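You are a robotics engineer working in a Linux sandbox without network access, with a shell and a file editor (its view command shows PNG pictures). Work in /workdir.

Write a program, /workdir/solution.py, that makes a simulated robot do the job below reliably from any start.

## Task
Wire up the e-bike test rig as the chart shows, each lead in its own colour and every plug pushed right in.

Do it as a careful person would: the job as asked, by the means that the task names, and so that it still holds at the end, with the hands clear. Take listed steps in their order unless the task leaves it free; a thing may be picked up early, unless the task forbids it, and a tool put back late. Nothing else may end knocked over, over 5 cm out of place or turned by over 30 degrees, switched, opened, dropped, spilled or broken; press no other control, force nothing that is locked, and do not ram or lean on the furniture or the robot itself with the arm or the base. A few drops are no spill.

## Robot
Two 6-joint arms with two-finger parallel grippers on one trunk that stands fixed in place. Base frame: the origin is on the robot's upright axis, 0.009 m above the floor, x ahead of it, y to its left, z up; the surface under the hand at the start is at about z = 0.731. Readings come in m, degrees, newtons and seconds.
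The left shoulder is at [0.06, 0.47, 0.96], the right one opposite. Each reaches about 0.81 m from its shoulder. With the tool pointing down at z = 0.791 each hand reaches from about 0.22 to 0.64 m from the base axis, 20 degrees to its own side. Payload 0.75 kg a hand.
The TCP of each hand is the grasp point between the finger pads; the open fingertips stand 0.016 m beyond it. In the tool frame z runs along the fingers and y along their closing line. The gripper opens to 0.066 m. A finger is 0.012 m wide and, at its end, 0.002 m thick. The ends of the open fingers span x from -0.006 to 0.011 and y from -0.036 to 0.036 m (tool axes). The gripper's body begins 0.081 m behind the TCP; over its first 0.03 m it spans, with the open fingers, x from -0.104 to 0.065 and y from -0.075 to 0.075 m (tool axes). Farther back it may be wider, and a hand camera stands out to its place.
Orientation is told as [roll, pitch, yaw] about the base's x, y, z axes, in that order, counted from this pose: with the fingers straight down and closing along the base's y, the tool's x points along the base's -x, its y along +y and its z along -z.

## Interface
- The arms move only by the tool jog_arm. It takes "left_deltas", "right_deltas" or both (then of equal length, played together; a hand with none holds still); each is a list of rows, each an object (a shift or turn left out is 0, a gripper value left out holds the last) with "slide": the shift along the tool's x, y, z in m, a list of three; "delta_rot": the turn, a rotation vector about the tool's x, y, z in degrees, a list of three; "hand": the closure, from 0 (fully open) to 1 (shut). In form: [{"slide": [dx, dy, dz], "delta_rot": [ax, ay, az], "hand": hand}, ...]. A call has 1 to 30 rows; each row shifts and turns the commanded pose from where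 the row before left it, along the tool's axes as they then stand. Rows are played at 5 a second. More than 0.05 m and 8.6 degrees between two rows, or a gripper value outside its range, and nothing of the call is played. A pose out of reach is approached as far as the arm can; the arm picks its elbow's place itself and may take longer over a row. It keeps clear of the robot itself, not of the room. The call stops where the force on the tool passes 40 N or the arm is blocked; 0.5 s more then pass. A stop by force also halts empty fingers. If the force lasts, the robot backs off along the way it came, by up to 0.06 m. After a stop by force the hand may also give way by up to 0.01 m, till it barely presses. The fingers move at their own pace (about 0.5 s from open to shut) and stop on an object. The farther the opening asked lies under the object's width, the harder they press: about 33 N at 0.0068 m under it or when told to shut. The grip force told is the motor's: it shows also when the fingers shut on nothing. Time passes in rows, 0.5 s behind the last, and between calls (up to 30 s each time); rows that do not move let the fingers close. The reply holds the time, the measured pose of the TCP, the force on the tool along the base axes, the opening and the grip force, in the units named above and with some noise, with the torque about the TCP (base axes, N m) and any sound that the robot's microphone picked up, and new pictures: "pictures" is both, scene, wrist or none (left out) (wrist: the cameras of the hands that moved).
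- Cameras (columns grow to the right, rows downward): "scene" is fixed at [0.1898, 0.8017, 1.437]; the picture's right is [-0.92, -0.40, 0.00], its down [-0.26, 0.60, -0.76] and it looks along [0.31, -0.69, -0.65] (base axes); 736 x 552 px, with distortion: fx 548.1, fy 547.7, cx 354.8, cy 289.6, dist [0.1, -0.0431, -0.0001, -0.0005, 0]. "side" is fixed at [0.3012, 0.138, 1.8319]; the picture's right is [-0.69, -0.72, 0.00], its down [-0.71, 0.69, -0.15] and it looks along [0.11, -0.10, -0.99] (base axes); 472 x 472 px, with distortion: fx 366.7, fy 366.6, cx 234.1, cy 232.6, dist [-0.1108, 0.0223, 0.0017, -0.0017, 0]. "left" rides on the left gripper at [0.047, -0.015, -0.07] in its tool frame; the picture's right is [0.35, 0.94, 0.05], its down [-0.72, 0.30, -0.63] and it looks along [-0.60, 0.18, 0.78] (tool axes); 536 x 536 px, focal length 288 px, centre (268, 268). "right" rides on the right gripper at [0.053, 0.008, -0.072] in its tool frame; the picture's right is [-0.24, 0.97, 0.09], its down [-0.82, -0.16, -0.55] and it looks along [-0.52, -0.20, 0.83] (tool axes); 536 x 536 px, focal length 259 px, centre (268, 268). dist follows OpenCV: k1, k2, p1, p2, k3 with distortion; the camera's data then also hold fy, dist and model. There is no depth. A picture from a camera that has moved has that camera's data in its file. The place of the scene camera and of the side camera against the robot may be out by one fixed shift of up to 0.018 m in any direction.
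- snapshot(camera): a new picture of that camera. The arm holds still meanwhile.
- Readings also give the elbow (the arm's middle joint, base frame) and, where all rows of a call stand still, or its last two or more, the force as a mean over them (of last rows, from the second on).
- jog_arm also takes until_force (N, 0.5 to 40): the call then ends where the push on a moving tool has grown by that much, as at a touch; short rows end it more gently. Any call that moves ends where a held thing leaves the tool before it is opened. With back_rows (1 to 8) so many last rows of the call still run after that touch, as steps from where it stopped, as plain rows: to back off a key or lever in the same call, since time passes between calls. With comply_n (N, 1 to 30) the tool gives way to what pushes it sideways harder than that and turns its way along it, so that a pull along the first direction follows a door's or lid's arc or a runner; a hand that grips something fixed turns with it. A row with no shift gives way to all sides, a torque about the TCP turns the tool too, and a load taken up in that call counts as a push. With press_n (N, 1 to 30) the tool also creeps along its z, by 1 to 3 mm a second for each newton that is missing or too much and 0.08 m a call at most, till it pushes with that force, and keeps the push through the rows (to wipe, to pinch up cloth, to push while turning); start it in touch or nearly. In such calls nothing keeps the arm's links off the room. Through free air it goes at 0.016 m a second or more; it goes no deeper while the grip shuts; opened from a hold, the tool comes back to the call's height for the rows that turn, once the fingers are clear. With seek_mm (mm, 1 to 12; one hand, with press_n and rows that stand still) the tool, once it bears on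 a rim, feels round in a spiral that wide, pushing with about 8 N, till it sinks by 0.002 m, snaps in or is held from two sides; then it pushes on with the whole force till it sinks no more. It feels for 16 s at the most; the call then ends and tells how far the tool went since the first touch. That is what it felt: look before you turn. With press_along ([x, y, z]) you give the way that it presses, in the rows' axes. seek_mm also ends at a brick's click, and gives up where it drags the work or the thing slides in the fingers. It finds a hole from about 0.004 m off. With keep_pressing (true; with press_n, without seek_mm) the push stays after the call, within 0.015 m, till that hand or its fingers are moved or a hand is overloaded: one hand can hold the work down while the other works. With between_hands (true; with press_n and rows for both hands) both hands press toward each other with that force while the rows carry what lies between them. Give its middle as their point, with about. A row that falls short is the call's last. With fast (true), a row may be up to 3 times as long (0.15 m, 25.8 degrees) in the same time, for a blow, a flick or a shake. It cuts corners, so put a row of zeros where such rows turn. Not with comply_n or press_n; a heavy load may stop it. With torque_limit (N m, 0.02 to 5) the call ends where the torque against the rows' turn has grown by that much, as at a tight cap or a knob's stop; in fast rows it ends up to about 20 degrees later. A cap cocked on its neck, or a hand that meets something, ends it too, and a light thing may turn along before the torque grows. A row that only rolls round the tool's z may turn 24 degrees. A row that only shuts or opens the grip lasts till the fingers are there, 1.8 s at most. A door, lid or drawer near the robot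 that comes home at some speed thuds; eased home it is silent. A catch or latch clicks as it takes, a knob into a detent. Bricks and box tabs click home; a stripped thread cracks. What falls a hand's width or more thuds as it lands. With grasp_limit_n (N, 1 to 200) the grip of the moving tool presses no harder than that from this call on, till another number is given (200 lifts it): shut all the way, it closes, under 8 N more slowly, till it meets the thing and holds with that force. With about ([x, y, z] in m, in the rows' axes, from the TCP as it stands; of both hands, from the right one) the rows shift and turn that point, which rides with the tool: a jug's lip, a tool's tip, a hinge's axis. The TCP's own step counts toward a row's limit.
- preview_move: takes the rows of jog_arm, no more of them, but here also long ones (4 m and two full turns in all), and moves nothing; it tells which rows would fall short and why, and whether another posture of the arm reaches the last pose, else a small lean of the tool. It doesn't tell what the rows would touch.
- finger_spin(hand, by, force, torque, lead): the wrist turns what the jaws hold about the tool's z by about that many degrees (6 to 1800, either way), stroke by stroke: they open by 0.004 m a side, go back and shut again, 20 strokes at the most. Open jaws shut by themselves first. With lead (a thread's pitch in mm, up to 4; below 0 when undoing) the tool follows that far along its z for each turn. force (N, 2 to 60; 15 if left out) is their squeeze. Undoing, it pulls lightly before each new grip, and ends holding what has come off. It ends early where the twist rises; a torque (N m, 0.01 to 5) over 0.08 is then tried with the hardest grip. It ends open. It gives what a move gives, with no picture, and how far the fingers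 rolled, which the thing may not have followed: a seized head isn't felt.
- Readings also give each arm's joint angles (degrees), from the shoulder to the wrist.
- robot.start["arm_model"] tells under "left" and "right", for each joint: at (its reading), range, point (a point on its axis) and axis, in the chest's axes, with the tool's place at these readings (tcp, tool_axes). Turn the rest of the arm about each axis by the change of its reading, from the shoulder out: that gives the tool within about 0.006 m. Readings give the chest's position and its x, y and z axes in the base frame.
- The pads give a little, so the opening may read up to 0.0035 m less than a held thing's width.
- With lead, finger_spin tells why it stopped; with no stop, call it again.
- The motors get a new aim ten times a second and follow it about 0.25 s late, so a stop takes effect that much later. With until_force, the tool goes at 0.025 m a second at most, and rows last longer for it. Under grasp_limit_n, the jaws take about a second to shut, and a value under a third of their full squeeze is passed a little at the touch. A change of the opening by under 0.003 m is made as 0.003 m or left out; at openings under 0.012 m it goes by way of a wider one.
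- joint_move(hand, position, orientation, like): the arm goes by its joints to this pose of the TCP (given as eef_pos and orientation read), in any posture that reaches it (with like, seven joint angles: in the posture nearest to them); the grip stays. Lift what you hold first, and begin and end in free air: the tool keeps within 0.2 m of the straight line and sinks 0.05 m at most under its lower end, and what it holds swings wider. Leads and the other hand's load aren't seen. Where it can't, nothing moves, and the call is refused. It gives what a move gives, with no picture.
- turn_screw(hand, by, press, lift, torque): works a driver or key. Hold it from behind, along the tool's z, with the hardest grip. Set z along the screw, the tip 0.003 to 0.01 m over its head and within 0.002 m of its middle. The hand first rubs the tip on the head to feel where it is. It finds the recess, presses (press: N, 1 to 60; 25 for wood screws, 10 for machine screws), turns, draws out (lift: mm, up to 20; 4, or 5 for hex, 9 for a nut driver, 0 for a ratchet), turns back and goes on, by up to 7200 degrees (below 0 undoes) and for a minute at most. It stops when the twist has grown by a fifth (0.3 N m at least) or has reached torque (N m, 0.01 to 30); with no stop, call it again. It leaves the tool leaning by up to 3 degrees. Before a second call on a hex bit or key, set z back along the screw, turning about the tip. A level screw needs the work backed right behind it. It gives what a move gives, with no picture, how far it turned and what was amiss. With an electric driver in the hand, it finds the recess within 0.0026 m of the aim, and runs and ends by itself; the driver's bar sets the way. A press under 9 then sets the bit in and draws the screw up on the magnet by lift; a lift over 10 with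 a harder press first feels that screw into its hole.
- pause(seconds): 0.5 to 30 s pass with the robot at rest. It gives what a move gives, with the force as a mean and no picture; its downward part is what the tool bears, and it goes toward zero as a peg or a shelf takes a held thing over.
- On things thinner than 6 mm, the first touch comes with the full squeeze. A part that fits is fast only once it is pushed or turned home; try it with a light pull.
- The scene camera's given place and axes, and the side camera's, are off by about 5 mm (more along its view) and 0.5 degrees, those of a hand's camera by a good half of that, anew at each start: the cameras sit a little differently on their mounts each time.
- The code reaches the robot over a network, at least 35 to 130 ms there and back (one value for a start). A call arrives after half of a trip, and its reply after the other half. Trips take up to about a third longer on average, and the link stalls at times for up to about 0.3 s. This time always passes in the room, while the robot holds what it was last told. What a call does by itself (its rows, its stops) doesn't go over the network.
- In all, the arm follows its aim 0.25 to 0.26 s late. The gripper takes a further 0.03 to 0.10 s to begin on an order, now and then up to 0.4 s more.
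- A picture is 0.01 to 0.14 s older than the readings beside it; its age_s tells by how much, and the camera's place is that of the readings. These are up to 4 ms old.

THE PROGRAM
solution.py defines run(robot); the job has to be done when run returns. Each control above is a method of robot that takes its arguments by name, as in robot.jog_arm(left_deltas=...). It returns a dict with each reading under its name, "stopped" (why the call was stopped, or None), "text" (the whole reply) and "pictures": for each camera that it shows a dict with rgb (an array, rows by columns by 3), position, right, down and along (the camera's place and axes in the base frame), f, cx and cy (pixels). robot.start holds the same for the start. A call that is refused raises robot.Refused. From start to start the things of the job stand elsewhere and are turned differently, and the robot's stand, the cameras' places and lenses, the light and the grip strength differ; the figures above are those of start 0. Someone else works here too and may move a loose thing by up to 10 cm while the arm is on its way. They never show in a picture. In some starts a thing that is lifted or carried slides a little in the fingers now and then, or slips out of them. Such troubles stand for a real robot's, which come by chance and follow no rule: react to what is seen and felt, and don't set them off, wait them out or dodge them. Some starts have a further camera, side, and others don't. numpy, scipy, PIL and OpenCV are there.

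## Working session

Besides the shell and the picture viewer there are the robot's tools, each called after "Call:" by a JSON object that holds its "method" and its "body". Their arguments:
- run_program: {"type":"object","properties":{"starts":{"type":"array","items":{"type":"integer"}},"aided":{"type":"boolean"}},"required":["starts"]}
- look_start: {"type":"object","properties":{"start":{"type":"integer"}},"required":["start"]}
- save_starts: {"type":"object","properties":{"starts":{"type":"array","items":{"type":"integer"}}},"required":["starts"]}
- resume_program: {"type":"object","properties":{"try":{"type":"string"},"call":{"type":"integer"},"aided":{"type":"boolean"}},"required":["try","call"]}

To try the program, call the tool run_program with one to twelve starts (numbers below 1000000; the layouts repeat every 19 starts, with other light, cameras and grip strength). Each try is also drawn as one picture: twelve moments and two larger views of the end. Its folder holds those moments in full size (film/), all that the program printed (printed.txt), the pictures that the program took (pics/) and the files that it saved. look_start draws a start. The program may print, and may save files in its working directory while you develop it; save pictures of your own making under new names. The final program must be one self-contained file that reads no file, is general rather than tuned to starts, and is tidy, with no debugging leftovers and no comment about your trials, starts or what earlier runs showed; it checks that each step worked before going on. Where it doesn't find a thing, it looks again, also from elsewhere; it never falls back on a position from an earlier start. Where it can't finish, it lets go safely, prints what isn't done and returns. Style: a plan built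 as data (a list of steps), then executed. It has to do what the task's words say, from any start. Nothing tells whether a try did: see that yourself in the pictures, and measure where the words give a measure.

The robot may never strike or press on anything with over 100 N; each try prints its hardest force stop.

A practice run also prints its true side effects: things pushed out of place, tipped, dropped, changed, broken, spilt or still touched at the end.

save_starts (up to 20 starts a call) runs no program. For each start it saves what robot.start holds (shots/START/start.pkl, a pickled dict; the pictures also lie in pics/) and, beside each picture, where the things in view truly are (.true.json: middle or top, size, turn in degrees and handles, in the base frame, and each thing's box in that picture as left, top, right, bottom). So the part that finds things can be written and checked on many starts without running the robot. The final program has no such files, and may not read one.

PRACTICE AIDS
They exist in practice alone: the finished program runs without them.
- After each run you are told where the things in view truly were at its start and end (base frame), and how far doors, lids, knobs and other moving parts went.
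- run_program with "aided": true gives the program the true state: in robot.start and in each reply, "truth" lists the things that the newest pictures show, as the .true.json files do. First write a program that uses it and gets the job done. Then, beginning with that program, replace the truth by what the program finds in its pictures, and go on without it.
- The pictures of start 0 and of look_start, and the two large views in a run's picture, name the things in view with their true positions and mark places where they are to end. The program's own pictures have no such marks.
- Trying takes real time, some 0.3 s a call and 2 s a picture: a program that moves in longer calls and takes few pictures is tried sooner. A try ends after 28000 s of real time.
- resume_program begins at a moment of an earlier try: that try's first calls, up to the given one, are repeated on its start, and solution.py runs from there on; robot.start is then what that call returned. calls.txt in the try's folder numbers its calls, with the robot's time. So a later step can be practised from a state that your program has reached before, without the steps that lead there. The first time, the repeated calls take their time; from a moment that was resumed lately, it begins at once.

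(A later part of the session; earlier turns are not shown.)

```bash
cd /workdir; cat src/60_cell* src/85_park*
```

```text
# -------------------------------------------------------- moving and looking

STILL = {"slide": [0, 0, 0]}
CARRY_Z = 0.032
TRUNK_CORNER, TURRET_TOP = (0.175, 0.612), 1.05  # in the base frame


class Setback(Exception):
    """Something did not work this time."""


class Snag(Setback):
    """The hand was held up on its way."""


def closure(opening):
    return float(np.clip(1 - opening / FULL_OPENING, 0, 1))


@lru_cache(64)
def hand_points(opening):
    """Points on the hand in tool axes: the fingers' edges, then the gripper's body and camera."""
    fingers = [(0.001 + edge * (0.007 + 0.25 * back), side * (opening / 2 + outer * (0.002 + 0.41 * back)),
                FINGERTIP - back)
               for back in np.linspace(0, 0.097, 13) for edge in (-1, 1) for side in (-1, 1) for outer in (0, 1)]
    body = list(product(np.linspace(-0.104, 0.065, 9), (-0.03, -0.01, 0.01, 0.03), (-0.081, -0.125)))
    camera = list(product((0.035, 0.075), (-0.035, 0.035), (-0.07, -0.1)))
    return np.array(fingers), np.array(body + camera)


def from_trunk(arm, points):
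    """How far the points are from the room that the robot keeps free round its trunk."""
    x, y, z = arm.rig(points).T
    beyond = np.c_[x, np.abs(y)] - TRUNK_CORNER
    return np.maximum(np.linalg.norm(beyond.clip(0), axis=1) + beyond.max(axis=1).clip(max=0) - 0.03, z - TURRET_TOP)


def clearance(arm, tool, opening, filled=()):
    """How far the hand is from the rig, from plugs in these sockets and, with its body, from table and trunk."""
    fingers, body = (tool(points) for points in hand_points(opening))
    x, y, z = np.vstack([fingers, body]).T
    gaps = [np.maximum(front - x, z - top) for front, top in RIG_STEPS]
    gaps += [np.max([-0.045 - x, np.abs(y - socket) - 0.008, z - 0.008], axis=0) for socket in filled]
    return min(np.min(gaps), body[:, 2].min() - TABLE_Z - 0.012, from_trunk(arm, body).min())


def straight_path(arm, poses):
    """Postures along straight lines through the poses."""
    path = [arm.q]
    for pose in poses:
        q = arm.joints_for(pose, path[-1])
        if arm.linkage.room(q) < 0:
            raise Setback(f"the {arm.side} arm cannot reach there")
        path.extend(arm.linkage.route(path[-1], q)[1:])


class Cell:
    """The robot at the rig. Poses are those of the hand's TCP in the rig frame."""

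    def __init__(self, robot):
        self.robot = robot
        self.arms = [Arm(robot.start, side) for side in ("left", "right")]
        self.marks = []
        self.filled = {}  # for the y of each socket that holds a plug, its colour
        self.snap, self.latched = False, set()  # whether a snap has been heard; the sockets that gave one
        self.leads = np.full(GRID.shape[:2], -1)  # the lead colour last seen at each point of the table
        self.hints = {}  # for each colour, the y at which to look first for its plugs
        self.picks = []  # the step and the choice of every pick so far
        self.troubles = {}  # for each step of the plan, its last setback

    def anchors(self, colour):
        """Where the lead's cord leaves those of its plugs that are in sockets, as seen from above."""
        return [np.array([-0.045, y, LYING_Z]) for y in self.filled if self.filled[y] == colour]

    def note(self, reply):
        for arm in self.arms:
            arm.read(reply)
        self.snap |= "snap" in str(reply.get("heard"))
        return reply

    def resync(self, arm):
        """Make the arm's command known again, by ordering it outright to where it stands."""
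        pose = arm.at_ease()
        angles = Rotation.from_matrix(pose.R @ FINGERS_DOWN).as_euler("xyz", degrees=True)
        with suppress(self.robot.Refused):
            self.note(self.robot.joint_move(hand=arm.side, position=pose.p.tolist(), orientation=angles.tolist(),
                                            like=np.insert(arm.q * arm.linkage.sense / DEG, 2, 0).tolist()))
            arm.command, arm.astray = pose, False

    def play(self, arm, rows, look=False, **options):
        """Play the arm's rows. Returns the last reply."""
        for first in range(0, len(rows), 30):
            options[arm.side + "_deltas"] = rows[first:first + 30]
            options["pictures"] = "wrist" if look and first + 30 >= len(rows) else "none"
            reply = self.note(self.robot.jog_arm(**options))
            if reply["stopped"] or "out of reach" in reply["text"]:
                arm.command, arm.astray = arm.reading if reply["stopped"] else arm.at_ease(), True
                raise Snag(f"a move was cut short ({reply['stopped'] or 'out of reach'})")
        return reply

    def follow(self, arm, path, pace=1.0, opening=None, look=False):
        """Take the arm through the postures in free air; with look, return the view from the last."""
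        swings = np.abs(np.diff(path, axis=0)).max(axis=1) / (11 * DEG) + 1e-9
        rows = arm.rows(arm.commands(path), pace, swings) + [STILL] * (2 if look else 1)
        if opening is not None:
            rows.insert(0, {"hand": closure(opening)})
        reply = self.play(arm, rows, look, fast=pace > 1)
        miss = np.linalg.norm(arm.tool.p - arm.tool_at(path[-1]).p)
        if miss > 0.04 or np.abs(arm.q - path[-1]).max() > 45 * DEG:
            arm.command, arm.astray = arm.at_ease(), True
            self.resync(arm)
            raise Snag(f"the {arm.side} arm did not follow")
        arm.learn_slack(path)
        return self.view(arm, reply) if look else None

    def move(self, arm, *poses, **manner):
        """Take the hand straight through poses that are close by."""
        return self.follow(arm, straight_path(arm, poses), **manner)

    def view(self, arm, reply, learn=True):
        view = View(reply["pictures"][arm.side], arm.tool @ arm.seat, arm.seat, arm.palette)
        if self.marks:
            view.agree = arm.calibrate(view, self.marks, learn=learn)
            arm.palette.learn(view)
            view.rgb /= arm.palette.white
        keep(arm.side, (view.pose.p, view.pose.R)); keep("looks", (arm.seat.p, arm.seat.R, arm.palette.white, arm.palette.hues))
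        return view

    def fly(self, arm, q, pace=2.0, tries=3, **manner):
        """Take the hand to a posture by a way that keeps clear of the table and the rig.

        From one low place to another a plug goes in an arch, so that its cord passes over the others.
        """
        if arm.tool.p[2] < CARRY_Z - 0.005:
            squeeze = min(from_trunk(arm, arm.tool(hand_points(0)[1])).min(), 0)
            self.move(arm, arm.tool.shifted((-squeeze, 0, CARRY_Z + 0.012 - arm.tool.p[2])), pace=0.5)
        if arm.astray:
            self.resync(arm)
        start, end = arm.tool.p, arm.tool_at(q).p
        usual = min(0.5 * apart(start, end), 0.1) if arm.held and max(start[2], end[2]) < 0.1 else 0
        path = max((arm.linkage.route(arm.q, q, arch) for arch in (usual, 0.03, 0.07, 0.14)),
                   key=lambda path: min(0.015, *(clearance(arm, arm.tool_at(q), arm.width, self.filled)
                                                 for q in path)))
        try:
            return self.follow(arm, path, pace, **manner)
        except Setback:
            if tries > 1 and abs(arm.q[4]) < 8 * DEG:  # the wrist has stuck where it is straight
                return self.fly(arm, q, 0.9 * pace, tries - 1, **manner)
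            raise

    def rest(self, arm):
        """Let the hand wait high up in front of its own shoulder."""
        pose = Pose(arm.linkage.shoulder + (0.3, -0.04 * arm.sign, 0.02), FINGERS_DOWN)
        if np.linalg.norm(arm.reading.p - pose.p) > 0.05:
            self.fly(arm, arm.linkage.inverse(pose))

    def travel(self, arm, choice, **manner):
        """Fly to the chosen posture, with the other hand out of the way."""
        if choice.cost == np.inf:
            raise Setback(f"the {arm.side} arm cannot reach there")
        self.rest(self.arms[arm is self.arms[0]])
        return self.fly(arm, choice.q, **manner)

    def look_at(self, target, ray, distance, headings, arms=None, inward=12 * DEG):
        """Look at the target along about this ray, with the arm that does so most easily.

        The line of sight leans inward from the fingers' direction, towards their tips.
        """
        def choices(distance):
            sight = about(Y, -inward) @ Z
            for heading, tilt, roll in product(headings, range(-70, 51, 10), (-30, -15, 0, 15, 30)):
                R = attitude(heading * DEG, tilt * DEG, roll * DEG)
                askew = np.arccos(min(R @ sight @ unit(np.array(ray)), 1)) / DEG
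                for arm in (arms or self.arms) if askew < 40 else ():
                    pose = Pose(target - R @ (distance * sight + arm.seat.p), R)
                    q = arm.joints_for(pose)
                    if clearance(arm, pose, FULL_OPENING) > 0.035:
                        cost = 0.4 * arm.linkage.strain(q) + (askew / 12) ** 2 + 0.3 * np.abs(q - arm.q).max()
                        yield Choice(cost, q, arm)

        for stretch in (1, 1.3, 1.7):
            best = cheapest(choices(stretch * distance))
            if best.cost < np.inf:
                return self.travel(best.what, best, look=True, opening=FULL_OPENING)
        raise Setback("no hand can look there")


# -------------------------------------------------------------------- survey

def find_rig(cell):
    """Find the rig with one hand's camera, and give both arms that first idea of its place."""
    outlooks = (0.17, 0), (0.31, 0), (0.45, 44), (0.05, 0), (0.45, 0), (0.36, 44), (0.36, 22)
    for tilt, (y, outward), arm in product((-42, -30), outlooks, cell.arms):
        heading, agree = outward * DEG * arm.sign, 0
        pose = Pose((0.36, y * arm.sign, 0.94), attitude(np.pi + heading, tilt * DEG))
        with suppress(Setback):
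            view = cell.travel(arm, cheapest(arm.postures(pose)), look=True)
            rig, agree = spot_rig(view, heading)
        trace("spot", arm.side, agree)
        if agree >= 17:
            for each in cell.arms:
                each.rig = Pose(rig.p, about(Z, rotvec(rig.R)[2]))
            cell.marks = controller_marks() + socket_marks()
            arm.calibrate(view, cell.marks, guess=rig.inv() @ view.pose)
            return
    raise Setback("the rig was not found")


def read_labels(cell):
    """The names on the port blocks, from left to right."""
    fixed, legend = controller_marks() + socket_marks(), Legend(PORT_NAMES)
    cell.marks = fixed + [mark for name, y in product(PORT_NAMES, BLOCK_Y)
                          for mark in label_marks(name, y, len(name))]
    for y, distance in ((0.2, 0.3), (0.26, 0.24), (0.14, 0.34)):
        for side in (1, -1):
            with suppress(Setback):
                view = cell.look_at((0, y * side, 0.01), (1, 0, -1), distance, [155, 180, 205])
                if view.agree:
                    legend.add(label_scores(view))
        trace("labels", legend.reading(), np.sort(legend.scores)[:, -2:])
        if legend.reading():
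            cell.marks = fixed + [mark for name, y in zip(legend.reading(), BLOCK_Y)
                                  for mark in label_marks(name, y, 2)]
            return legend.reading()
    raise Setback("the port labels could not be read")


def read_chart(cell):
    """The lead colour and the port name for each of the controller's sockets."""
    legends = Legend(COLOURS), Legend(PORT_NAMES)
    for y, up in ((0.02, 0.02), (0.02, -0.05), (0.02, 0.08), (-0.08, 0), (0.12, 0), (-0.08, 0.08), (0.12, -0.08)):
        with suppress(Setback):
            view = cell.look_at(CHART_MIDDLE + y * Y + up * CHART_UP, (1, 0, -0.35), 0.48, range(150, 211, 15))
            for legend, scores in zip(legends, chart_scores(view)):
                legend.add(scores)
                trace("chart", legend.reading(), np.sort(legend.scores)[:, -2:])
        if all(legend.reading() for legend in legends):
            return list(zip(*(legend.reading() for legend in legends)))
    raise Setback("the chart could not be read")


def tune(cell, arm):
    """Look at the rig with the hand turned several ways, to learn how its camera truly sits."""
    y = np.clip(arm.rig.inv()(arm.linkage.shoulder)[1] * arm.sign - 0.3, 0.22, 0.33) * arm.sign
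    for distance, headings in ((0.3, [160, 180, 200]), (0.19, [-90, -60, 60, 90]), (0.19, [-20, 0, 20])):
        with suppress(Setback):
            cell.look_at((0, y, 0.01), (0.5, 0, -1), distance, headings, [arm])


def loose_plugs(cell, view):
    """The plugs that lie loose in this view. Also notes where the leads run."""
    top, shown = top_view(view)
    names = np.where(shown, view.palette.names(top), -1)
    cell.leads = np.where(shown & past_fingers(view, GRID) | (names >= 0), names, cell.leads)
    plugs = [plug for plug in lying_plugs(view, names, top.max(axis=2))
             if all(apart(view.on_level(view.project(plug.middle), 0), plugged(colour, y).middle) > 0.018
                    for y, colour in cell.filled.items() if colour == plug.colour)]
    trace("loose", *[f"{p.colour}({p.middle[0]*1e3:.0f},{p.middle[1]*1e3:.0f},{p.middle[2]*1e3:.1f},{p.heading/DEG:.0f},{p.axis[2]/DEG:.0f},{p.share*100:.0f}%)" for p in plugs])
    keep("loose", [tuple(p) for p in plugs])
    return plugs


def look_at_table(cell, y, x=-0.135, ray=-Z, distance=0.34):
    return loose_plugs(cell, cell.look_at((x, y, TABLE_Z), ray, distance, (-20, 0, 20, 160, 180, 200), inward=22 * DEG))


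def cord_ends(cell, colour):
    """Where the lead was last seen to end, away from its socket: guesses at a plug that cannot be made out."""
    points = GRID[(cell.leads == COLOURS.index(colour)) & OPEN_TABLE]
    points = points[::1 + len(points) // 600]
    ends = []
    for point in points:
        near = points[apart(points, point) < 0.04]
        if len(near) > len(points) / 25 and all(apart(point, anchor) > 0.06 for anchor in cell.anchors(colour)):
            ends.append((point, point - near.mean(axis=0)))
    plugs = []
    for point, outward in sorted(ends, key=lambda end: -np.linalg.norm(end[1])):
        if np.linalg.norm(outward) > 0.012 and all(apart(point, plug.middle) > 0.03 for plug in plugs):
            plugs.append(Plug(colour, point - 0.005 * unit(outward), unit(outward)))
    return plugs


def find_plugs(cell, colour):
    """Look for the lead's loose plugs, first where they are likely to be, then from elsewhere."""
    hint = np.clip(cell.hints.get(colour, 0), -0.32, 0.32)
    places = sorted((hint, -0.3, -0.1, 0.1, 0.3), key=lambda y: abs(y - hint) + (0 < abs(y - hint) < 0.08))
    count, plugs = 2 - len(cell.anchors(colour)), []
    cell.leads[cell.leads == COLOURS.index(colour)] = -1
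    for sight in ((-0.135, 0.1 * X - Z, 0.34), (-0.12, 0.45 * X - Z, 0.25), (-0.23, -0.2 * X - Z, 0.28)):
        for y in places:
            with suppress(Setback):
                seen = look_at_table(cell, y, *sight)
                plugs = distinct(plugs + [plug for plug in seen if plug.colour == colour])[:count]
            if sum(plug.share > 0.7 for plug in plugs) == count:
                break
        if plugs:
            return plugs
    plugs = cord_ends(cell, colour)[:1]
    if not plugs:
        raise Setback(f"no loose {colour} plug was found")
    return plugs


# ------------------------------------------------- laying a plug down on its way

RETILT_COST = 4
SPAN = 0.27  # between the plugs of a lead that is laid out slack
HOIST_Z, TOUCHDOWN_Z = 0.51, 0.38  # held this high by one end, a lead hangs clear, or its other end lies on the table
TRAIL = 0.045  # how far behind the hand a lead hangs down
RELAY_COST = 45  # of a spot from which a plug would have to be moved once more


def lean(grip):
    return ((grip.tilt - Grip().tilt) / (12 * DEG)) ** 2 + (grip.roll / (10 * DEG)) ** 2


# The grips that are good enough to push a plug in with, and their costs.
FIRM_GRIPS = {grip: lean(grip) + (grip.roll / (14 * DEG)) ** 4
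              for grip in (Grip(tilt * DEG, roll * DEG, Grip().along if tilt > 15 else 0.002)
                           for roll, tilt in product((0, -9, 9, -18, 18, -26, 26), (25, 19, 31, 12, 37, 0)))}


@lru_cache(None)
def tilted_entries(cell, step, arm, tilt):
    return list(entries(cell, step, arm, in_hand(Plug(step.colour, LYING_Z * Z, X), Grip(tilt))))


def steeper(tilt):
    return [other for other in np.array([25, 32, 38]) * DEG if other > tilt + 3 * DEG]


def retilted_entries(cell, step, arm, tilt):
    return [goal.plus(RETILT_COST) for other in steeper(tilt) for goal in tilted_entries(cell, step, arm, other)]


def usual_entries(cell, step, arm, tilt):
    return tilted_entries(cell, step, arm, tilt) + retilted_entries(cell, step, arm, tilt)


def other_leads(cell, colour):
    return (cell.leads >= 0) & (cell.leads != COLOURS.index(colour))


def cramped(cell, colour, middles, axes):
    """For plugs of this colour that lie with these middles and axes, the cost of other leads close by."""
    room = on_grid(cv2.distanceTransform(np.uint8(~other_leads(cell, colour)), cv2.DIST_L2, 3) * GRID_STEP,
                   middles[:, None] + np.array([[-0.03], [-0.008], [0.008], [0.02]]) * axes[:, None])
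    return 2 * np.maximum(1 - room / (0.01, 0.025, 0.025, 0.012), 0).sum(axis=1)


def leave_lying(cell, step, arm):
    cell.hints[step.colour] = arm.tool(arm.held.middle)[1]
    let_go(cell, arm)


def retilt(cell, step, arm):
    """If the socket calls for more tilt, hold the plug softly and let the table turn it in the fingers."""
    def best(goals, last_heading=0.0):
        return carry(cell, step, arm.q, arm.held.moved(arm.tool).heading, goals, last_heading)

    def settings():
        x, aside, headings = np.array(list(product(np.arange(-0.2, -0.07, 0.03), np.linspace(-0.075, 0.075, 7),
                                                   (-0.5, 0, 0.5)))).T
        middles = np.c_[x, step.y + aside, np.full(len(x), LYING_Z)]
        costs = 3 * cramped(cell, step.colour, middles, direction(headings))
        costs += 15 * apart(middles, step.other_y * Y) - 10 * x
        for middle, heading, cost in zip(middles, headings, costs):
            spot = Plug(step.colour, middle, direction(heading))
            for wanted in steeper(tilt):
                grip = Grip(wanted + 6 * DEG, opening=0.018)  # the plug does not turn quite all the way
                way = best(descents(cell, arm, grip_pose(spot, grip), spot, grip.opening), heading)
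                if way.cost < np.inf:
                    onward = carry(cell, step, way.q, heading, tilted_entries(cell, step, arm, wanted))
                    yield Choice(cost + way.cost + onward.cost + lean(grip) / 4, way.q, (spot, grip))

    for reluctance in (0, 3):
        tilt = np.arcsin(arm.held.axis[2])
        as_it_is, retilted = best(entries(cell, step, arm, arm.held)), best(retilted_entries(cell, step, arm, tilt))
        choice = cheapest(settings() if retilted.cost + reluctance < as_it_is.cost else ())
        if choice.cost == np.inf:
            return
        cell.travel(arm, choice, pace=0.7)
        spot, grip = choice.what
        pose = grip_pose(spot, grip)
        trace("retilt", choice.cost, pose.p * 1e3, spot.heading / DEG, grip.tilt / DEG)
        free = lower(cell, arm, pose.shifted(0.005 * Z))
        cell.play(arm, [{"hand": 1}], grasp_limit_n=SOFT_SQUEEZE)
        settle(cell, arm, pose, free)
        see_held(arm, take(cell, arm, spot, grip))


@lru_cache(None)
def ways_in(cell, step):
    """For each hand and firm grip, what it costs at the least to put the step's plug in with them."""
    return [Choice(cost + cheapest(usual_entries(cell, step, arm, grip.tilt)).cost, what=(arm, grip))
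            for (grip, cost), arm in product(FIRM_GRIPS.items(), cell.arms)]


@lru_cache(None)
def prospect(cell, step, x, y, heading):
    """How much worse than at best a plug that lies there can be taken to the step's socket."""
    spot = Plug(step.colour, np.array([x, y, LYING_Z]), direction(heading))
    least = cheapest(ways_in(cell, step)).cost
    best = least + RELAY_COST + 60 * apart(spot.middle, (-0.12, step.y, 0))
    for cost, _, (arm, grip) in ways_in(cell, step):
        if cost < best:
            for strain, q, _ in descents(cell, arm, grip_pose(spot, grip), spot, grip.opening):
                entry = carry(cell, step, q, heading, usual_entries(cell, step, arm, grip.tilt))
                best = min(best, FIRM_GRIPS[grip] + strain + entry.cost)
    return best - least


def off_middle(cell, points):
    """The cost of these points for a plug that comes down only about there."""
    return (((points[:, 0] + 0.15) / 0.035) ** 2 + (np.maximum(np.abs(points[:, 1]) - 0.27, 0) / 0.03) ** 2
            + (np.maximum(0.13 - from_trunk(cell.arms[0], points), 0) / 0.015) ** 2)


def resting_spots(cell, step, plug):
    """Ways for this plug to lie elsewhere, each pointing as its lead would hold it there, and their costs.

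    The rest of the lead is to stay on the table.
    """
    if not cell.anchors(plug.colour):
        middles, axes = np.array(list(product(GRID[140:261:30, 110:891:30].reshape(-1, 3),
                                              direction(np.array([-105, -90, -70, 70, 90, 105]) * DEG)))).swapaxes(0, 1)
        costs = off_middle(cell, middles - SPAN * axes)
    for anchor in cell.anchors(plug.colour):
        middles = GRID[110:291:15, 110:891:15].reshape(-1, 3)
        bends = plug.middle - LEG * plug.axis - np.outer(0.3 * apart(middles, plug.middle), X)
        bends[:, 2] = LYING_Z
        for _ in range(20):
            bends = anchor + 0.85 * LEG * unit(middles + LEG * unit(bends - middles) - anchor)
        axes = unit(middles - bends)
        costs = np.interp(apart(middles, anchor), np.array([1.5, 1.85, 1.86]) * LEG, (0, 8, np.inf))
        costs += 0.3 * np.arccos(axes[:, 0]) ** 2 + (from_edge(middles - LEG * axes).clip(max=0) / 0.02) ** 2
        costs += 4 * apart(middles, plug.middle) + 5 * np.abs(middles[:, 1] - step.y)
    costs += cramped(cell, plug.colour, middles, axes) + ((middles[:, 0] + 0.14) / 0.05) ** 2
    costs += (np.maximum(np.abs(middles[:, 1]) - 0.33, 0) / 0.04) ** 2
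    return [Choice(costs[k], what=Plug(plug.colour, middles[k], axes[k])) for k in np.argsort(costs)]


def landing(cell, step):
    """Over which spot to let the lead's other plug down, before this step's goes to its socket."""
    crowd = cv2.GaussianBlur(np.float32(other_leads(cell, step.colour)), (0, 0), 0.035 / GRID_STEP)
    points = GRID[150:251:20, 160:841:20].reshape(-1, 3)
    outward, ends = points - (-0.045, step.y, LYING_Z), points - TRAIL * X
    costs = off_middle(cell, points) + ((np.linalg.norm(outward, axis=1) - SPAN) / 0.04) ** 2
    costs += 15 * on_grid(crowd, np.array([points, ends, ends - 0.03 * unit(outward)])).sum(axis=0)
    second = step._replace(y=step.other_y, other_y=step.y)
    return points[min(np.argsort(costs)[:24], key=lambda k: costs[k] + 3 * (outward[k, 1] * (second.y - step.y) < 0)
                      + prospect(cell, second, *ends[k, :2], np.arctan2(outward[k, 1], outward[k, 0])) / 2)]


def hoist(cell, arm, q, spot):
    """Draw the held lead up, out of and clear of all others, and let its far end down on the spot.

    On the way up, the wrist turns as it is in the posture q.
    """
    x, y, _ = arm.tool.p
    cell.rest(cell.arms[arm is cell.arms[0]])
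    for point in ((x - 0.13) / 2, y, HOIST_Z / 2), (-0.13, y, HOIST_Z), (*spot[:2], HOIST_Z), (*spot[:2], TOUCHDOWN_Z):
        for bend in np.arange(70, 20, -8) * DEG * np.sign(q[4]):
            aloft = arm.linkage.reach(np.r_[arm.q[:3], q[3], bend, q[5]], arm.rig(point), rounds=20)
            if aloft[2] > arm.linkage.crank + 30 * DEG:
                break
        cell.fly(arm, aloft, pace=0.5)
        trace("hoist", np.array(point) * 1e3, arm.tool.p * 1e3, arm.q / DEG)


def parking(cell, step, arm, held, q, start, limit=np.inf):
    """The best pose, if its cost is under the limit, in which to lay down a plug that was taken up at start."""
    best, heading = Choice(), held.moved(arm.tool_at(q)).heading
    for cost, _, spot in resting_spots(cell, step, start):
        for roll in np.array([0, -12, 12, -24, 24]) * DEG:
            rolled = cost + (roll / (10 * DEG)) ** 2
            if rolled >= limit:
                break
            pose = laying_pose(held, spot, roll)
            laying = carry(cell, step, q, heading, descents(cell, arm, pose, spot, Grip().opening), spot.heading)
            if rolled + laying.cost < limit:
                x, y, _ = spot.middle
                recoil = 0.015 * round(np.clip((start.middle[1] - y) / 0.06, -2, 2))
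                onward = prospect(cell, step, x, round(y + recoil, 3), round(spot.heading / 0.15) * 0.15)
                if rolled + laying.cost + onward < limit:
                    limit = rolled + laying.cost + onward
                    best = Choice(limit, laying.q, pose)
    return best


def put_down(cell, step, arm):
    """Lay the held plug on a free spot, from which it can be taken to the step's socket."""
    choice = parking(cell, step, arm, arm.held, arm.q, arm.taken)
    if choice.cost == np.inf:
        raise Setback("there is no spot for the plug")
    pose, spot = choice.what, arm.held.moved(choice.what)
    if not cell.anchors(step.colour):
        hoist(cell, arm, choice.q, spot.middle - SPAN * spot.axis)
    cell.travel(arm, choice, pace=0.7)
    trace("park", choice.cost, arm.held.moved(pose).middle * 1e3, arm.held.moved(pose).heading / DEG, choice.q / DEG)
    lower(cell, arm, pose.shifted(0.002 * Z))
    leave_lying(cell, step, arm)
    cell.move(arm, pose.shifted(0.06 * Z), pace=0.3)


def sink(cell, arm):
    """Bring the fingertips down to just over the table, as near to where they are as the arm can."""
    def choices():
        x, y, _ = arm.tool.p
        attitudes = [arm.tool.R] + [attitude(heading) for heading in np.arange(0, 360, 30) * DEG]
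        for aside, R in product((0, 0.05, 0.1, 0.2, 0.3), attitudes):
            pose = Pose((np.clip(x, -0.24, -0.07), y + aside * arm.sign, TABLE_Z + FINGERTIP + 0.005), R)
            if clearance(arm, pose, Grip().opening, cell.filled) > 0:
                for strain, q, _ in arm.postures(pose):
                    yield Choice(0.02 * strain + 5 * aside + np.abs(q - arm.q).max(), q)

    cell.travel(arm, cheapest(choices()), pace=0.3)


def haul(cell, step, arm):
    """Lift the held cord towards the rig, so that a plug which hangs over the table's edge comes up."""
    anchor, = cell.anchors(step.colour)
    arm.held = arm.held.shifted(max(2 * LEG - apart(anchor, arm.taken.middle), 0) * arm.held.axis)
    plug = arm.held.moved(arm.tool)
    heading = -np.sign(anchor[1]) * np.pi / 2

    def lifts():
        for slant, swing in product((0.3, 0.6, 1, 1.5), (0, -0.5, 0.5)):
            pose = Pose(anchor + apart(anchor, arm.tool.p) * unit(Z - 0.3 * X + (slant - 0.3) * direction(heading)),
                        about(Z, heading + swing - plug.heading) @ arm.tool.R)
            if clearance(arm, pose, 0, cell.filled) > 0.01:
                yield from (choice.plus(3 * slant + abs(swing)) for choice in arm.postures(pose))

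    choice = carry(cell, step, arm.q, plug.heading, lifts(), heading)
    trace("haul", choice)
    cell.travel(arm, choice, pace=0.4)
```

```bash
cd /workdir; cat src/70_pick* src/90_plan*
```

```text
# ------------------------------------------------------------------ picking up

# How to take a lying plug: the hand's lean, the fingers' place along the body and their opening.
Grip = namedtuple("Grip", "tilt roll along opening", defaults=(25 * DEG, 0, -0.003, 0.024))
HOVER_OPENING = 0.036
SOFT_SQUEEZE, FULL_SQUEEZE = 5, 200  # limits in newtons
LEG = 0.19  # left to itself a lead lies in a U; this is the length of each leg
CORD_ALONG = -0.02  # a grip farther back than this takes the plug by its cord


def grip_pose(plug, grip):
    """The hand round the lying plug, with its lowest fingertip on the table."""
    R = attitude(plug.heading, grip.tilt + np.arcsin(plug.axis[2]), grip.roll)
    radius = BODY_RADIUS if grip.along > CORD_ALONG else CORD_RADIUS
    overlap = (BODY_RADIUS - np.abs(R[2, :2]) @ (0.007, radius)) / -R[2, 2]
    middle = plug.middle - np.clip(plug.middle[2] - LYING_Z, -0.003, 0.003) * Z
    return Pose(middle + grip.along * plug.axis - R @ (0.001, 0, FINGERTIP - overlap), R)


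def in_hand(plug, grip):
    return plug.moved(grip_pose(plug, grip).inv())


def tightness(room):
    return (max(0.008 - room, 0) / 0.003) ** 2


def descents(cell, arm, pose, plug, opening):
    """The postures from which the hand can be lowered to this pose at a plug on the table."""
    hover = pose.shifted(0.07 * Z - 0.03 * direction(plug.heading))
    for strain, q, _ in arm.postures(pose, hover):
        room = min(clearance(arm, pose, opening, cell.filled), clearance(arm, hover, HOVER_OPENING, cell.filled))
        if room > 0:
            yield Choice(strain + tightness(room), q)


def straightened(cell, plug, grip):
    """The plug as it would lie if its cord ran straight to it from where this grip takes hold."""
    if grip.along > CORD_ALONG:
        return plug
    cord = cv2.GaussianBlur(0.7 * (cell.leads == COLOURS.index(plug.colour)) + 0.3 * (cell.leads >= 0), (0, 0), 1.5)
    point, heading = plug.middle + CORD_ALONG * plug.axis, plug.heading
    point[2], bends = LYING_Z, np.linspace(-0.7, 0.7, 21)
    for _ in range(round((CORD_ALONG - grip.along) / 0.01)):
        probes = point - direction(heading + bends)[:, None] * np.linspace(0.005, 0.025, 9)[:, None]
        heading += bends[np.argmax(on_grid(cord, probes).mean(axis=1) - 0.1 * bends ** 2)]
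        point = point - 0.01 * direction(heading)
    return Plug(plug.colour, point - grip.along * direction(heading), direction(heading))


def crowding(cell, plug, grip):
    """The cost of the leads that lie where the fingers come down for this grip, or worse, on what they take."""
    offsets = GRID[cell.leads >= 0] - plug.middle
    ahead, aside = offsets @ direction(plug.heading), np.abs(offsets @ direction(plug.heading + np.pi / 2))
    own = (cell.leads[cell.leads >= 0] == COLOURS.index(plug.colour)) & (aside < BODY_RADIUS + 0.0025)
    under = (np.abs(ahead - grip.along - 0.002) < 0.009) & (aside < grip.opening / 2 + 0.004)
    return np.where(aside < 0.005, 24, 6)[under & ~own].sum() * (GRID_STEP / 0.01) ** 2


def free_grip(cell, arm, plug, grip):
    """The grip with the fingers placed where the leads are least in their way."""
    def cost(other):
        room = clearance(arm, grip_pose(plug, other), other.opening, cell.filled)
        return (crowding(cell, plug, other) + tightness(room)
                + ((other.along - grip.along) / 0.005) ** 2 + 0.055 / other.opening)

    openings = [min(grip.opening, 0.02), grip.opening]
    openings += [0.03] * int(abs(grip.roll) < 12 * DEG) + [0.04, 0.055] * int(grip.along < CORD_ALONG and not grip.roll)
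    return min((grip._replace(along=grip.along + shift, opening=opening)
                for shift, opening in product((-0.005, -0.0025, 0, 0.0025), openings)), key=cost)


def grips_plug(arm):
    return 0.009 < arm.width < 0.0145


def see_held(arm, view, trust=1.0):
    """Find the held plug in the hand's view. Returns it in the rig frame.

    One view tells its distance and pitch only roughly; a small change of these is trusted by this much.
    """
    def edges(_, plug):
        points, normals = upper_edges(view, plug)
        camera_side = view.tool.R[:, 1] * np.sign(arm.seat.p[1])
        shown = ((points - plug.middle) @ camera_side < 0.0045) | past_fingers(view, points)
        return points[shown], normals[shown]

    if not grips_plug(arm):
        raise Setback("the fingers hold no plug")
    known = arm.held._replace(axis=unit(arm.held.axis * (1, 0, 1)))
    seen = clearest(fit_plug(view, known.shifted(slip * known.axis).moved(view.tool),
                             (0.004, 0.002, 0.003, 0.006, 0.2), 0.003, edges)
                    for slip in (0, -0.004, 0.004, -0.008, 0.008)).moved(view.tool.inv())
    trace("held", seen.share, seen.middle * 1e3, seen.axis / DEG, "tip", seen.moved(view.tool).tip * 1e3, seen.moved(view.tool).axis[1:] / DEG, "w", arm.width * 1e3)
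    keep("plug", tuple(seen.moved(view.tool)))
    if seen.share < 0.52:
        raise Setback("the plug does not lie right in the fingers")
    if seen.axis @ known.axis > np.cos(12 * DEG) and np.linalg.norm(seen.middle - known.middle) < 0.006:
        ray = unit(seen.middle - arm.seat.p)
        seen = Plug(seen.colour, seen.middle + (1 - trust) * ray * ((known.middle - seen.middle) @ ray),
                    unit(seen.axis + (1 - trust) * (known.axis - seen.axis)))
    arm.held = seen
    return seen.moved(view.tool)


def entangled(cell, view, plug):
    """Whether another lead runs over the held plug's body, or one that is plugged in is pinched beside it.

    A pinched cord comes out from between the fingers, and looks thicker than those down on the table.
    """
    names = view.palette.names(view.rgb)
    others = (names >= 0) & (names != COLOURS.index(plug.colour))
    body = plug.middle + np.outer(np.linspace(-0.014, 0.008, 22), plug.axis)
    fixed = others & np.isin(names, [COLOURS.index(colour) for colour in cell.filled.values()])
    radii = cv2.distanceTransform(np.uint8(fixed), cv2.DIST_L2, 0) * view.local(plug.shoulder)[2] / view.f
    ahead = np.linspace(0.018, 0.04, 16)[:, None]
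    lines = [plug.middle + ahead * plug.axis + (aside + slant * ahead) * view.tool.R[:, 1]
             for aside, slant in product(np.linspace(-0.007, 0.007, 15), np.linspace(-0.3, 0.3, 13))]
    radius = np.percentile(sample(radii, view.project(lines)), 30, axis=1).max()
    return sample(np.float32(others), view.project([body])).mean() > 0.16 or 0.74 < radius / CORD_RADIUS < 2


def ease_off(cell, arm):
    """Take the push off the hand."""
    with suppress(Setback):
        cell.play(arm, arm.rows([arm.at_ease()], 0.25))
    if np.linalg.norm(arm.force[:2]) > 9:
        trace("resync", arm.force)
        cell.resync(arm)


def let_go(cell, arm):
    ease_off(cell, arm)
    arm.held = None
    cell.play(arm, [{"hand": closure(Grip().opening)}], grasp_limit_n=FULL_SQUEEZE)


def settle(cell, arm, pose, free):
    """Set the fingertips gently down on the table in this pose; in the air the upward force reads as free."""
    for rise in (0.004, 0, -0.003, -0.006, -0.009, -0.012):
        path = straight_path(arm, [pose.shifted(rise * Z)])
        cell.play(arm, arm.rows(arm.commands(path), 0.15) + [STILL])
        trace("lower", arm.tool.minus(pose) * MMDEG, arm.force)
        if arm.force[2] > free + 7 or rise < 0 and arm.tool.p[2] < pose.p[2] - rise / 2:
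            break
    if arm.force[2] > free + 12:
        ease_off(cell, arm)


def lower(cell, arm, pose, **manner):
    """Bring the hand down onto the table from above. Returns how the upward force reads in the air."""
    cell.move(arm, pose.shifted(0.05 * Z), pose.shifted(0.018 * Z), pace=0.4, **manner)
    free = arm.force[2]
    settle(cell, arm, pose, free)
    return free


def take(cell, arm, plug, grip):
    """Close the fingers on the plug or its cord, and lift it. Returns the view of it."""
    arm.held, pose = in_hand(plug, grip), grip_pose(plug, grip)
    cell.play(arm, [{"hand": 1}, STILL], grasp_limit_n=FULL_SQUEEZE)
    trace("grasp", grip.along * 1e3, grip.opening * 1e3, arm.width * 1e3)
    by_cord = grip.along < CORD_ALONG
    if not (arm.width > 0.001 if by_cord else grips_plug(arm)):
        raise Setback("the fingers did not get the lead")
    back = -direction(plug.heading)
    drawn = pose.shifted(0.008 * Z + 0.025 * back)
    buried = not by_cord and crowding(cell, plug, Grip(along=BODY_LENGTH / 2, opening=0)) > 6
    way = [drawn] if buried and clearance(arm, drawn, arm.width, cell.filled) > 0.003 else []
    return cell.move(arm, *way, pose.shifted((CARRY_Z - plug.middle[2]) * Z + 0.02 * back), pace=0.3, look=True)


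def pick_up(cell, arm, plug, grip):
    """Take up a lying plug with about this grip. Returns the view of it in the fingers."""
    arm.taken = straightened(cell, plug, grip)
    grip = free_grip(cell, arm, arm.taken, grip)
    lower(cell, arm, grip_pose(arm.taken, grip), opening=grip.opening)
    return take(cell, arm, arm.taken, grip)


def laying_pose(held, spot, roll=0.0):
    """The hand's pose that puts the held plug where the spot plug is."""
    R = attitude(0, np.arctan2(held.axis[2], held.axis[0]))
    R = about(Z, spot.heading) @ about(X, roll) @ turn(np.cross(R @ held.axis, X)) @ R
    return Pose(spot.middle - R @ held.middle, R)


# -------------------------------------------------------------------- the plan

Pick = namedtuple("Pick", "arm plug grip direct")  # if not direct, the plug is first laid down elsewhere
DETOUR_COST = 5
LEANS = [(tilt * DEG, roll * DEG) for tilt, roll in product((25, 12, 0, 35), (0, -10, 10, -20, 20, -28, 28))]
BODY_HOLDS = ((-0.003, 0.024), (-0.003, 0.02))
CORD_HOLDS = ((-0.04, 0.018), (-0.06, 0.02), (-0.09, 0.022), (-0.12, 0.022))


class Step(namedtuple("Step", "colour socket y other_y")):
    """One plug to put into the socket at y. Its lead's other end goes to other_y."""

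    @property
    def middle(self):
        return (self.y + self.other_y) / 2


def hangs_over(plug):
    """Whether this is just the point where a cord goes over the table's edge."""
    return not plug.share and from_edge(plug.middle) < 0.02


def choose_pick(cell, step, plug, by_cord):
    """With which hand and how to take the plug for this step. What has been tried before counts as worse."""
    def picks(arm, grips, direct):
        first = next(iter(grips))
        target = straightened(cell, plug, first)
        crowd = crowding(cell, target, first)
        for grip, cost in grips.items():
            hold = 0.5 * crowd if target is plug else 1.5 * crowd + 3 + (grip.roll / (12 * DEG)) ** 2
            hold += 5 * (1 - plug.share)
            for strain, q, _ in descents(cell, arm, grip_pose(target, grip), target, grip.opening):
                repeats = sum(np.abs(q - before.q).max() < 9 * DEG for before in tried)
                yield Choice(cost + hold - 60 * grip.along + strain + 2 * repeats ** 2, q, Pick(arm, plug, grip, direct))

    def onward(choice, limit):
        arm, _, grip, direct = choice.what
        if direct:
            return carry(cell, step, choice.q, plug.heading, usual_entries(cell, step, arm, grip.tilt))
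        target, least = straightened(cell, plug, grip), cheapest(ways_in(cell, step)).cost
        return parking(cell, step, arm, in_hand(target, grip), choice.q, target, limit - least).plus(least)

    tried = [choice for earlier, choice in cell.picks if earlier == step]
    detour = DETOUR_COST + 2 * sum(not choice.what.direct for choice in tried[-1:])
    choices, best = [], Choice()
    for arm in cell.arms:
        choices += [] if by_cord else picks(arm, FIRM_GRIPS, True)
        for hold in CORD_HOLDS + (() if by_cord else BODY_HOLDS):
            grips = [Grip(*leaning, *hold) for leaning in LEANS]
            choices.append(cheapest(picks(arm, {grip: detour + lean(grip) for grip in grips}, False)))
    for choice in sorted(choices, key=lambda choice: choice.cost):
        if choice.cost < best.cost:
            best = cheapest([best, choice.plus(onward(choice, best.cost - choice.cost).cost)])
    return best


def seen_again(cell, view, plug):
    """The plug as this closer view shows it, if it does."""
    if not plug.share:
        cell.leads[cell.leads == COLOURS.index(plug.colour)] = -1
    plugs = [near for near in loose_plugs(cell, view) if near.colour == plug.colour]
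    plugs += [] if plug.share else cord_ends(cell, plug.colour)
    return min((near for near in plugs if apart(near.middle, plug.middle) < (0.03 if plug.share else 0.06)),
               key=lambda near: apart(near.middle, plug.middle) + (not near.share), default=None)


def fetch(cell, step, by_cord):
    """Pick up the handier of the lead's loose plugs, after a close look at it. Returns how it was taken."""
    if cheapest(ways_in(cell, step)).cost == np.inf:
        raise Setback("no hand reaches the socket")
    plug = None
    for last in (False, False, True):
        choice = cheapest(choose_pick(cell, step, end, by_cord or hangs_over(end))
                          for end in ([plug] if plug else find_plugs(cell, step.colour)))
        if choice.cost == np.inf:
            raise Setback("no hand can take the plug where it lies")
        arm, expected, grip, direct = choice.what
        trace("pick", choice.cost, arm.side, expected.middle * 1e3, expected.heading / DEG, np.array(grip[:3]) / (DEG, DEG, 1e-3), direct, choice.q / DEG)
        plug = seen_again(cell, cell.travel(arm, choice, opening=HOVER_OPENING, look=True), expected)
        if not plug and (last or grip.along < CORD_ALONG):
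            plug = expected
        if plug and apart(plug.middle, expected.middle) < 0.016 and apart(plug.axis, expected.axis) < 0.3:
            cell.picks.append((step, choice))
            view = pick_up(cell, arm, plug, grip)
            if direct and entangled(cell, view, see_held(arm, view)):
                raise Snag("another lead is caught in the fingers")
            if hangs_over(plug) and cell.anchors(step.colour):
                haul(cell, step, arm)
            return choice.what
    raise Setback("the plug was not where it had been seen")


def connect(cell, step, afresh):
    """Bring a plug to the step's socket, by way of the table if it lies badly or has to change hands.

    With afresh, it is first drawn into the open by its cord.
    """
    if step.y in cell.filled:
        return press_home(cell, step, afresh)
    for by_cord in (afresh, False, False, False):
        arm, plug, grip, direct = fetch(cell, step, by_cord)
        if not direct:
            put_down(cell, step, arm)
            continue
        if step.other_y not in cell.filled:
            spot = landing(cell, step)
            hoist(cell, arm, carry(cell, step, arm.q, plug.heading, usual_entries(cell, step, arm, grip.tilt)).q, spot)
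            cell.hints[step.colour] = spot[1]
        retilt(cell, step, arm)
        plug_in(cell, step, arm)
        if step.other_y in cell.filled:
            look_at_table(cell, step.middle)
        return
    raise Setback("the plug could not be brought within reach of the socket")


def free_hands(cell, step, caught):
    """After a setback, lay down what a hand still holds: on a free spot or, if it is caught, where it is."""
    for arm in cell.arms:
        aloft = arm.held and step.y not in cell.filled and arm.tool(arm.held.middle)[2] > LYING_Z + 0.015
        if aloft and arm.width > 0.001:
            at_socket = np.linalg.norm(arm.tool(arm.held.tip) - step.y * Y) < 0.015
            with suppress(Setback):
                if arm.tool.p[2] < 0.1:
                    ease_off(cell, arm)
                    cell.move(arm, arm.tool.shifted(-np.clip(arm.tool.p[0] + 0.09, 0, 0.05) * X), pace=0.2)
                    at_socket &= not grips_plug(arm)
            if at_socket:
                cell.filled[step.y] = step.colour
            with suppress(Setback):
                if not (at_socket or caught):
                    put_down(cell, step, arm)
            with suppress(Setback):
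                if arm.held and not at_socket:
                    sink(cell, arm)
        if arm.held:
            with suppress(Setback):
                leave_lying(cell, step, arm)


def carry_out(cell, step):
    """Try to do one step, a few times over if need be."""
    for cached in (tilted_entries, ways_in, prospect):
        cached.cache_clear()
    afresh = False
    for attempt in range(7):
        try:
            trace("STEP", step)
            return connect(cell, step, afresh)
        except Setback as setback:
            trace("SETBACK", setback)
            cell.troubles[step], caught = setback, isinstance(setback, Snag)
            free_hands(cell, step, caught)
            afresh = not afresh and (caught or attempt % 3 == 1)


def inspect(cell, plan):
    """Look along the sockets. Returns the steps whose plugs are not seen to be right in."""
    done = set()
    for step in sorted(plan, key=lambda step: step.y):
        if step not in done and step.y in cell.filled:
            with suppress(Setback):
                view = cell.look_at((-0.01, step.y, 0), 0.25 * X - Z, 0.19, (-40, -20, 0, 20, 40, 160, 180, 200))
                done.update(near for near in plan
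                            if abs(near.y - step.y) < 0.09 and depth_seen(view, near) >= home_depth(cell, near))
    return [step for step in plan if step not in done]


def lead_steps(ends, *sockets):
    """A lead's two steps, beginning with the socket that is nearer to it."""
    (first_y, first), (second_y, second) = sorted(sockets, key=lambda socket: abs(socket[0] - ends[0].middle[1]))
    return Step(ends[0].colour, first, first_y, second_y), Step(ends[0].colour, second, second_y, first_y)


def burial(step, later, ends):
    """How badly the step's lead, once plugged in, lies over the lead with these ends that goes in later.

    Over a plug it is in the fingers' way; a cord that has to go to the rig's other side may catch on it.
    """
    half, angles = abs(step.y - step.other_y) / 2, np.linspace(0, np.pi, 40)
    loop = np.c_[-0.045 - (1.2 * LEG - 0.6 * half) * np.sin(angles),
                 step.middle + half * np.cos(angles), np.full(len(angles), LYING_Z)]
    drag = 2 if step.middle * later.middle < 0 else 0.3
    cost = 0
    for plug in ends:
        leg = plug.middle - np.outer(np.linspace(0, LEG, 20), plug.axis)
        covered = np.exp(-(apart(leg[:, None], loop).min(axis=1) / 0.03) ** 2)
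        cost += covered[0] + drag * np.max(covered * np.linspace(1, 0.3, len(leg)))
    return cost


def make_plan(cell):
    """One step for each plug, the leads in the order in which they bury one another least."""
    find_rig(cell)
    ports = dict(zip(read_labels(cell), BLOCK_Y))
    for arm in cell.arms:
        tune(cell, arm)
    plugs, ends, steps = [], {}, {}
    for y in (-0.29, 0, 0.29):
        with suppress(Setback):
            plugs = distinct(plugs + look_at_table(cell, y))
    for k, (colour, port) in enumerate(read_chart(cell)):
        ends[colour] = [plug for plug in plugs if plug.colour == colour][:2] or find_plugs(cell, colour)
        cell.hints[colour] = ends[colour][0].middle[1]
        steps[colour] = lead_steps(ends[colour], (CONTROLLER_Y[k], f"controller {k + 1}"), (ports[port], port))
    harm = {(first, later): burial(steps[first][0], steps[later][0], ends[later]) + 2 * ends[later][0].middle[0]
            for first, later in permutations(steps, 2)}
    order = min(permutations(steps), key=lambda order: sum(harm[pair] for pair in combinations(order, 2)))
    trace("order", order, *[(pair, round(burial(steps[pair[0]][0], steps[pair[1]][0], ends[pair[1]]), 1)) for pair in combinations(order, 2) if harm[pair] > 0])
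    return [step for colour in order for step in steps[colour]]


def run(robot):
    cell = Cell(robot)
    try:
        plan = make_plan(cell)
    except Setback as setback:
        print(f"Nothing is wired: {setback}.")
        return
    undone = plan
    for _ in range(4):
        for step in undone:
            carry_out(cell, step)
        undone = inspect(cell, plan)
        if not undone:
            break
    for arm in cell.arms:
        with suppress(Setback):
            cell.rest(arm)
    for step in undone:
        print(f"Not done: {step.colour} lead to {step.socket} ({cell.troubles.get(step, 'not seen right in')}).")
    print(f"{len(plan) - len(undone)} of {len(plan)} plugs are right in.")
```

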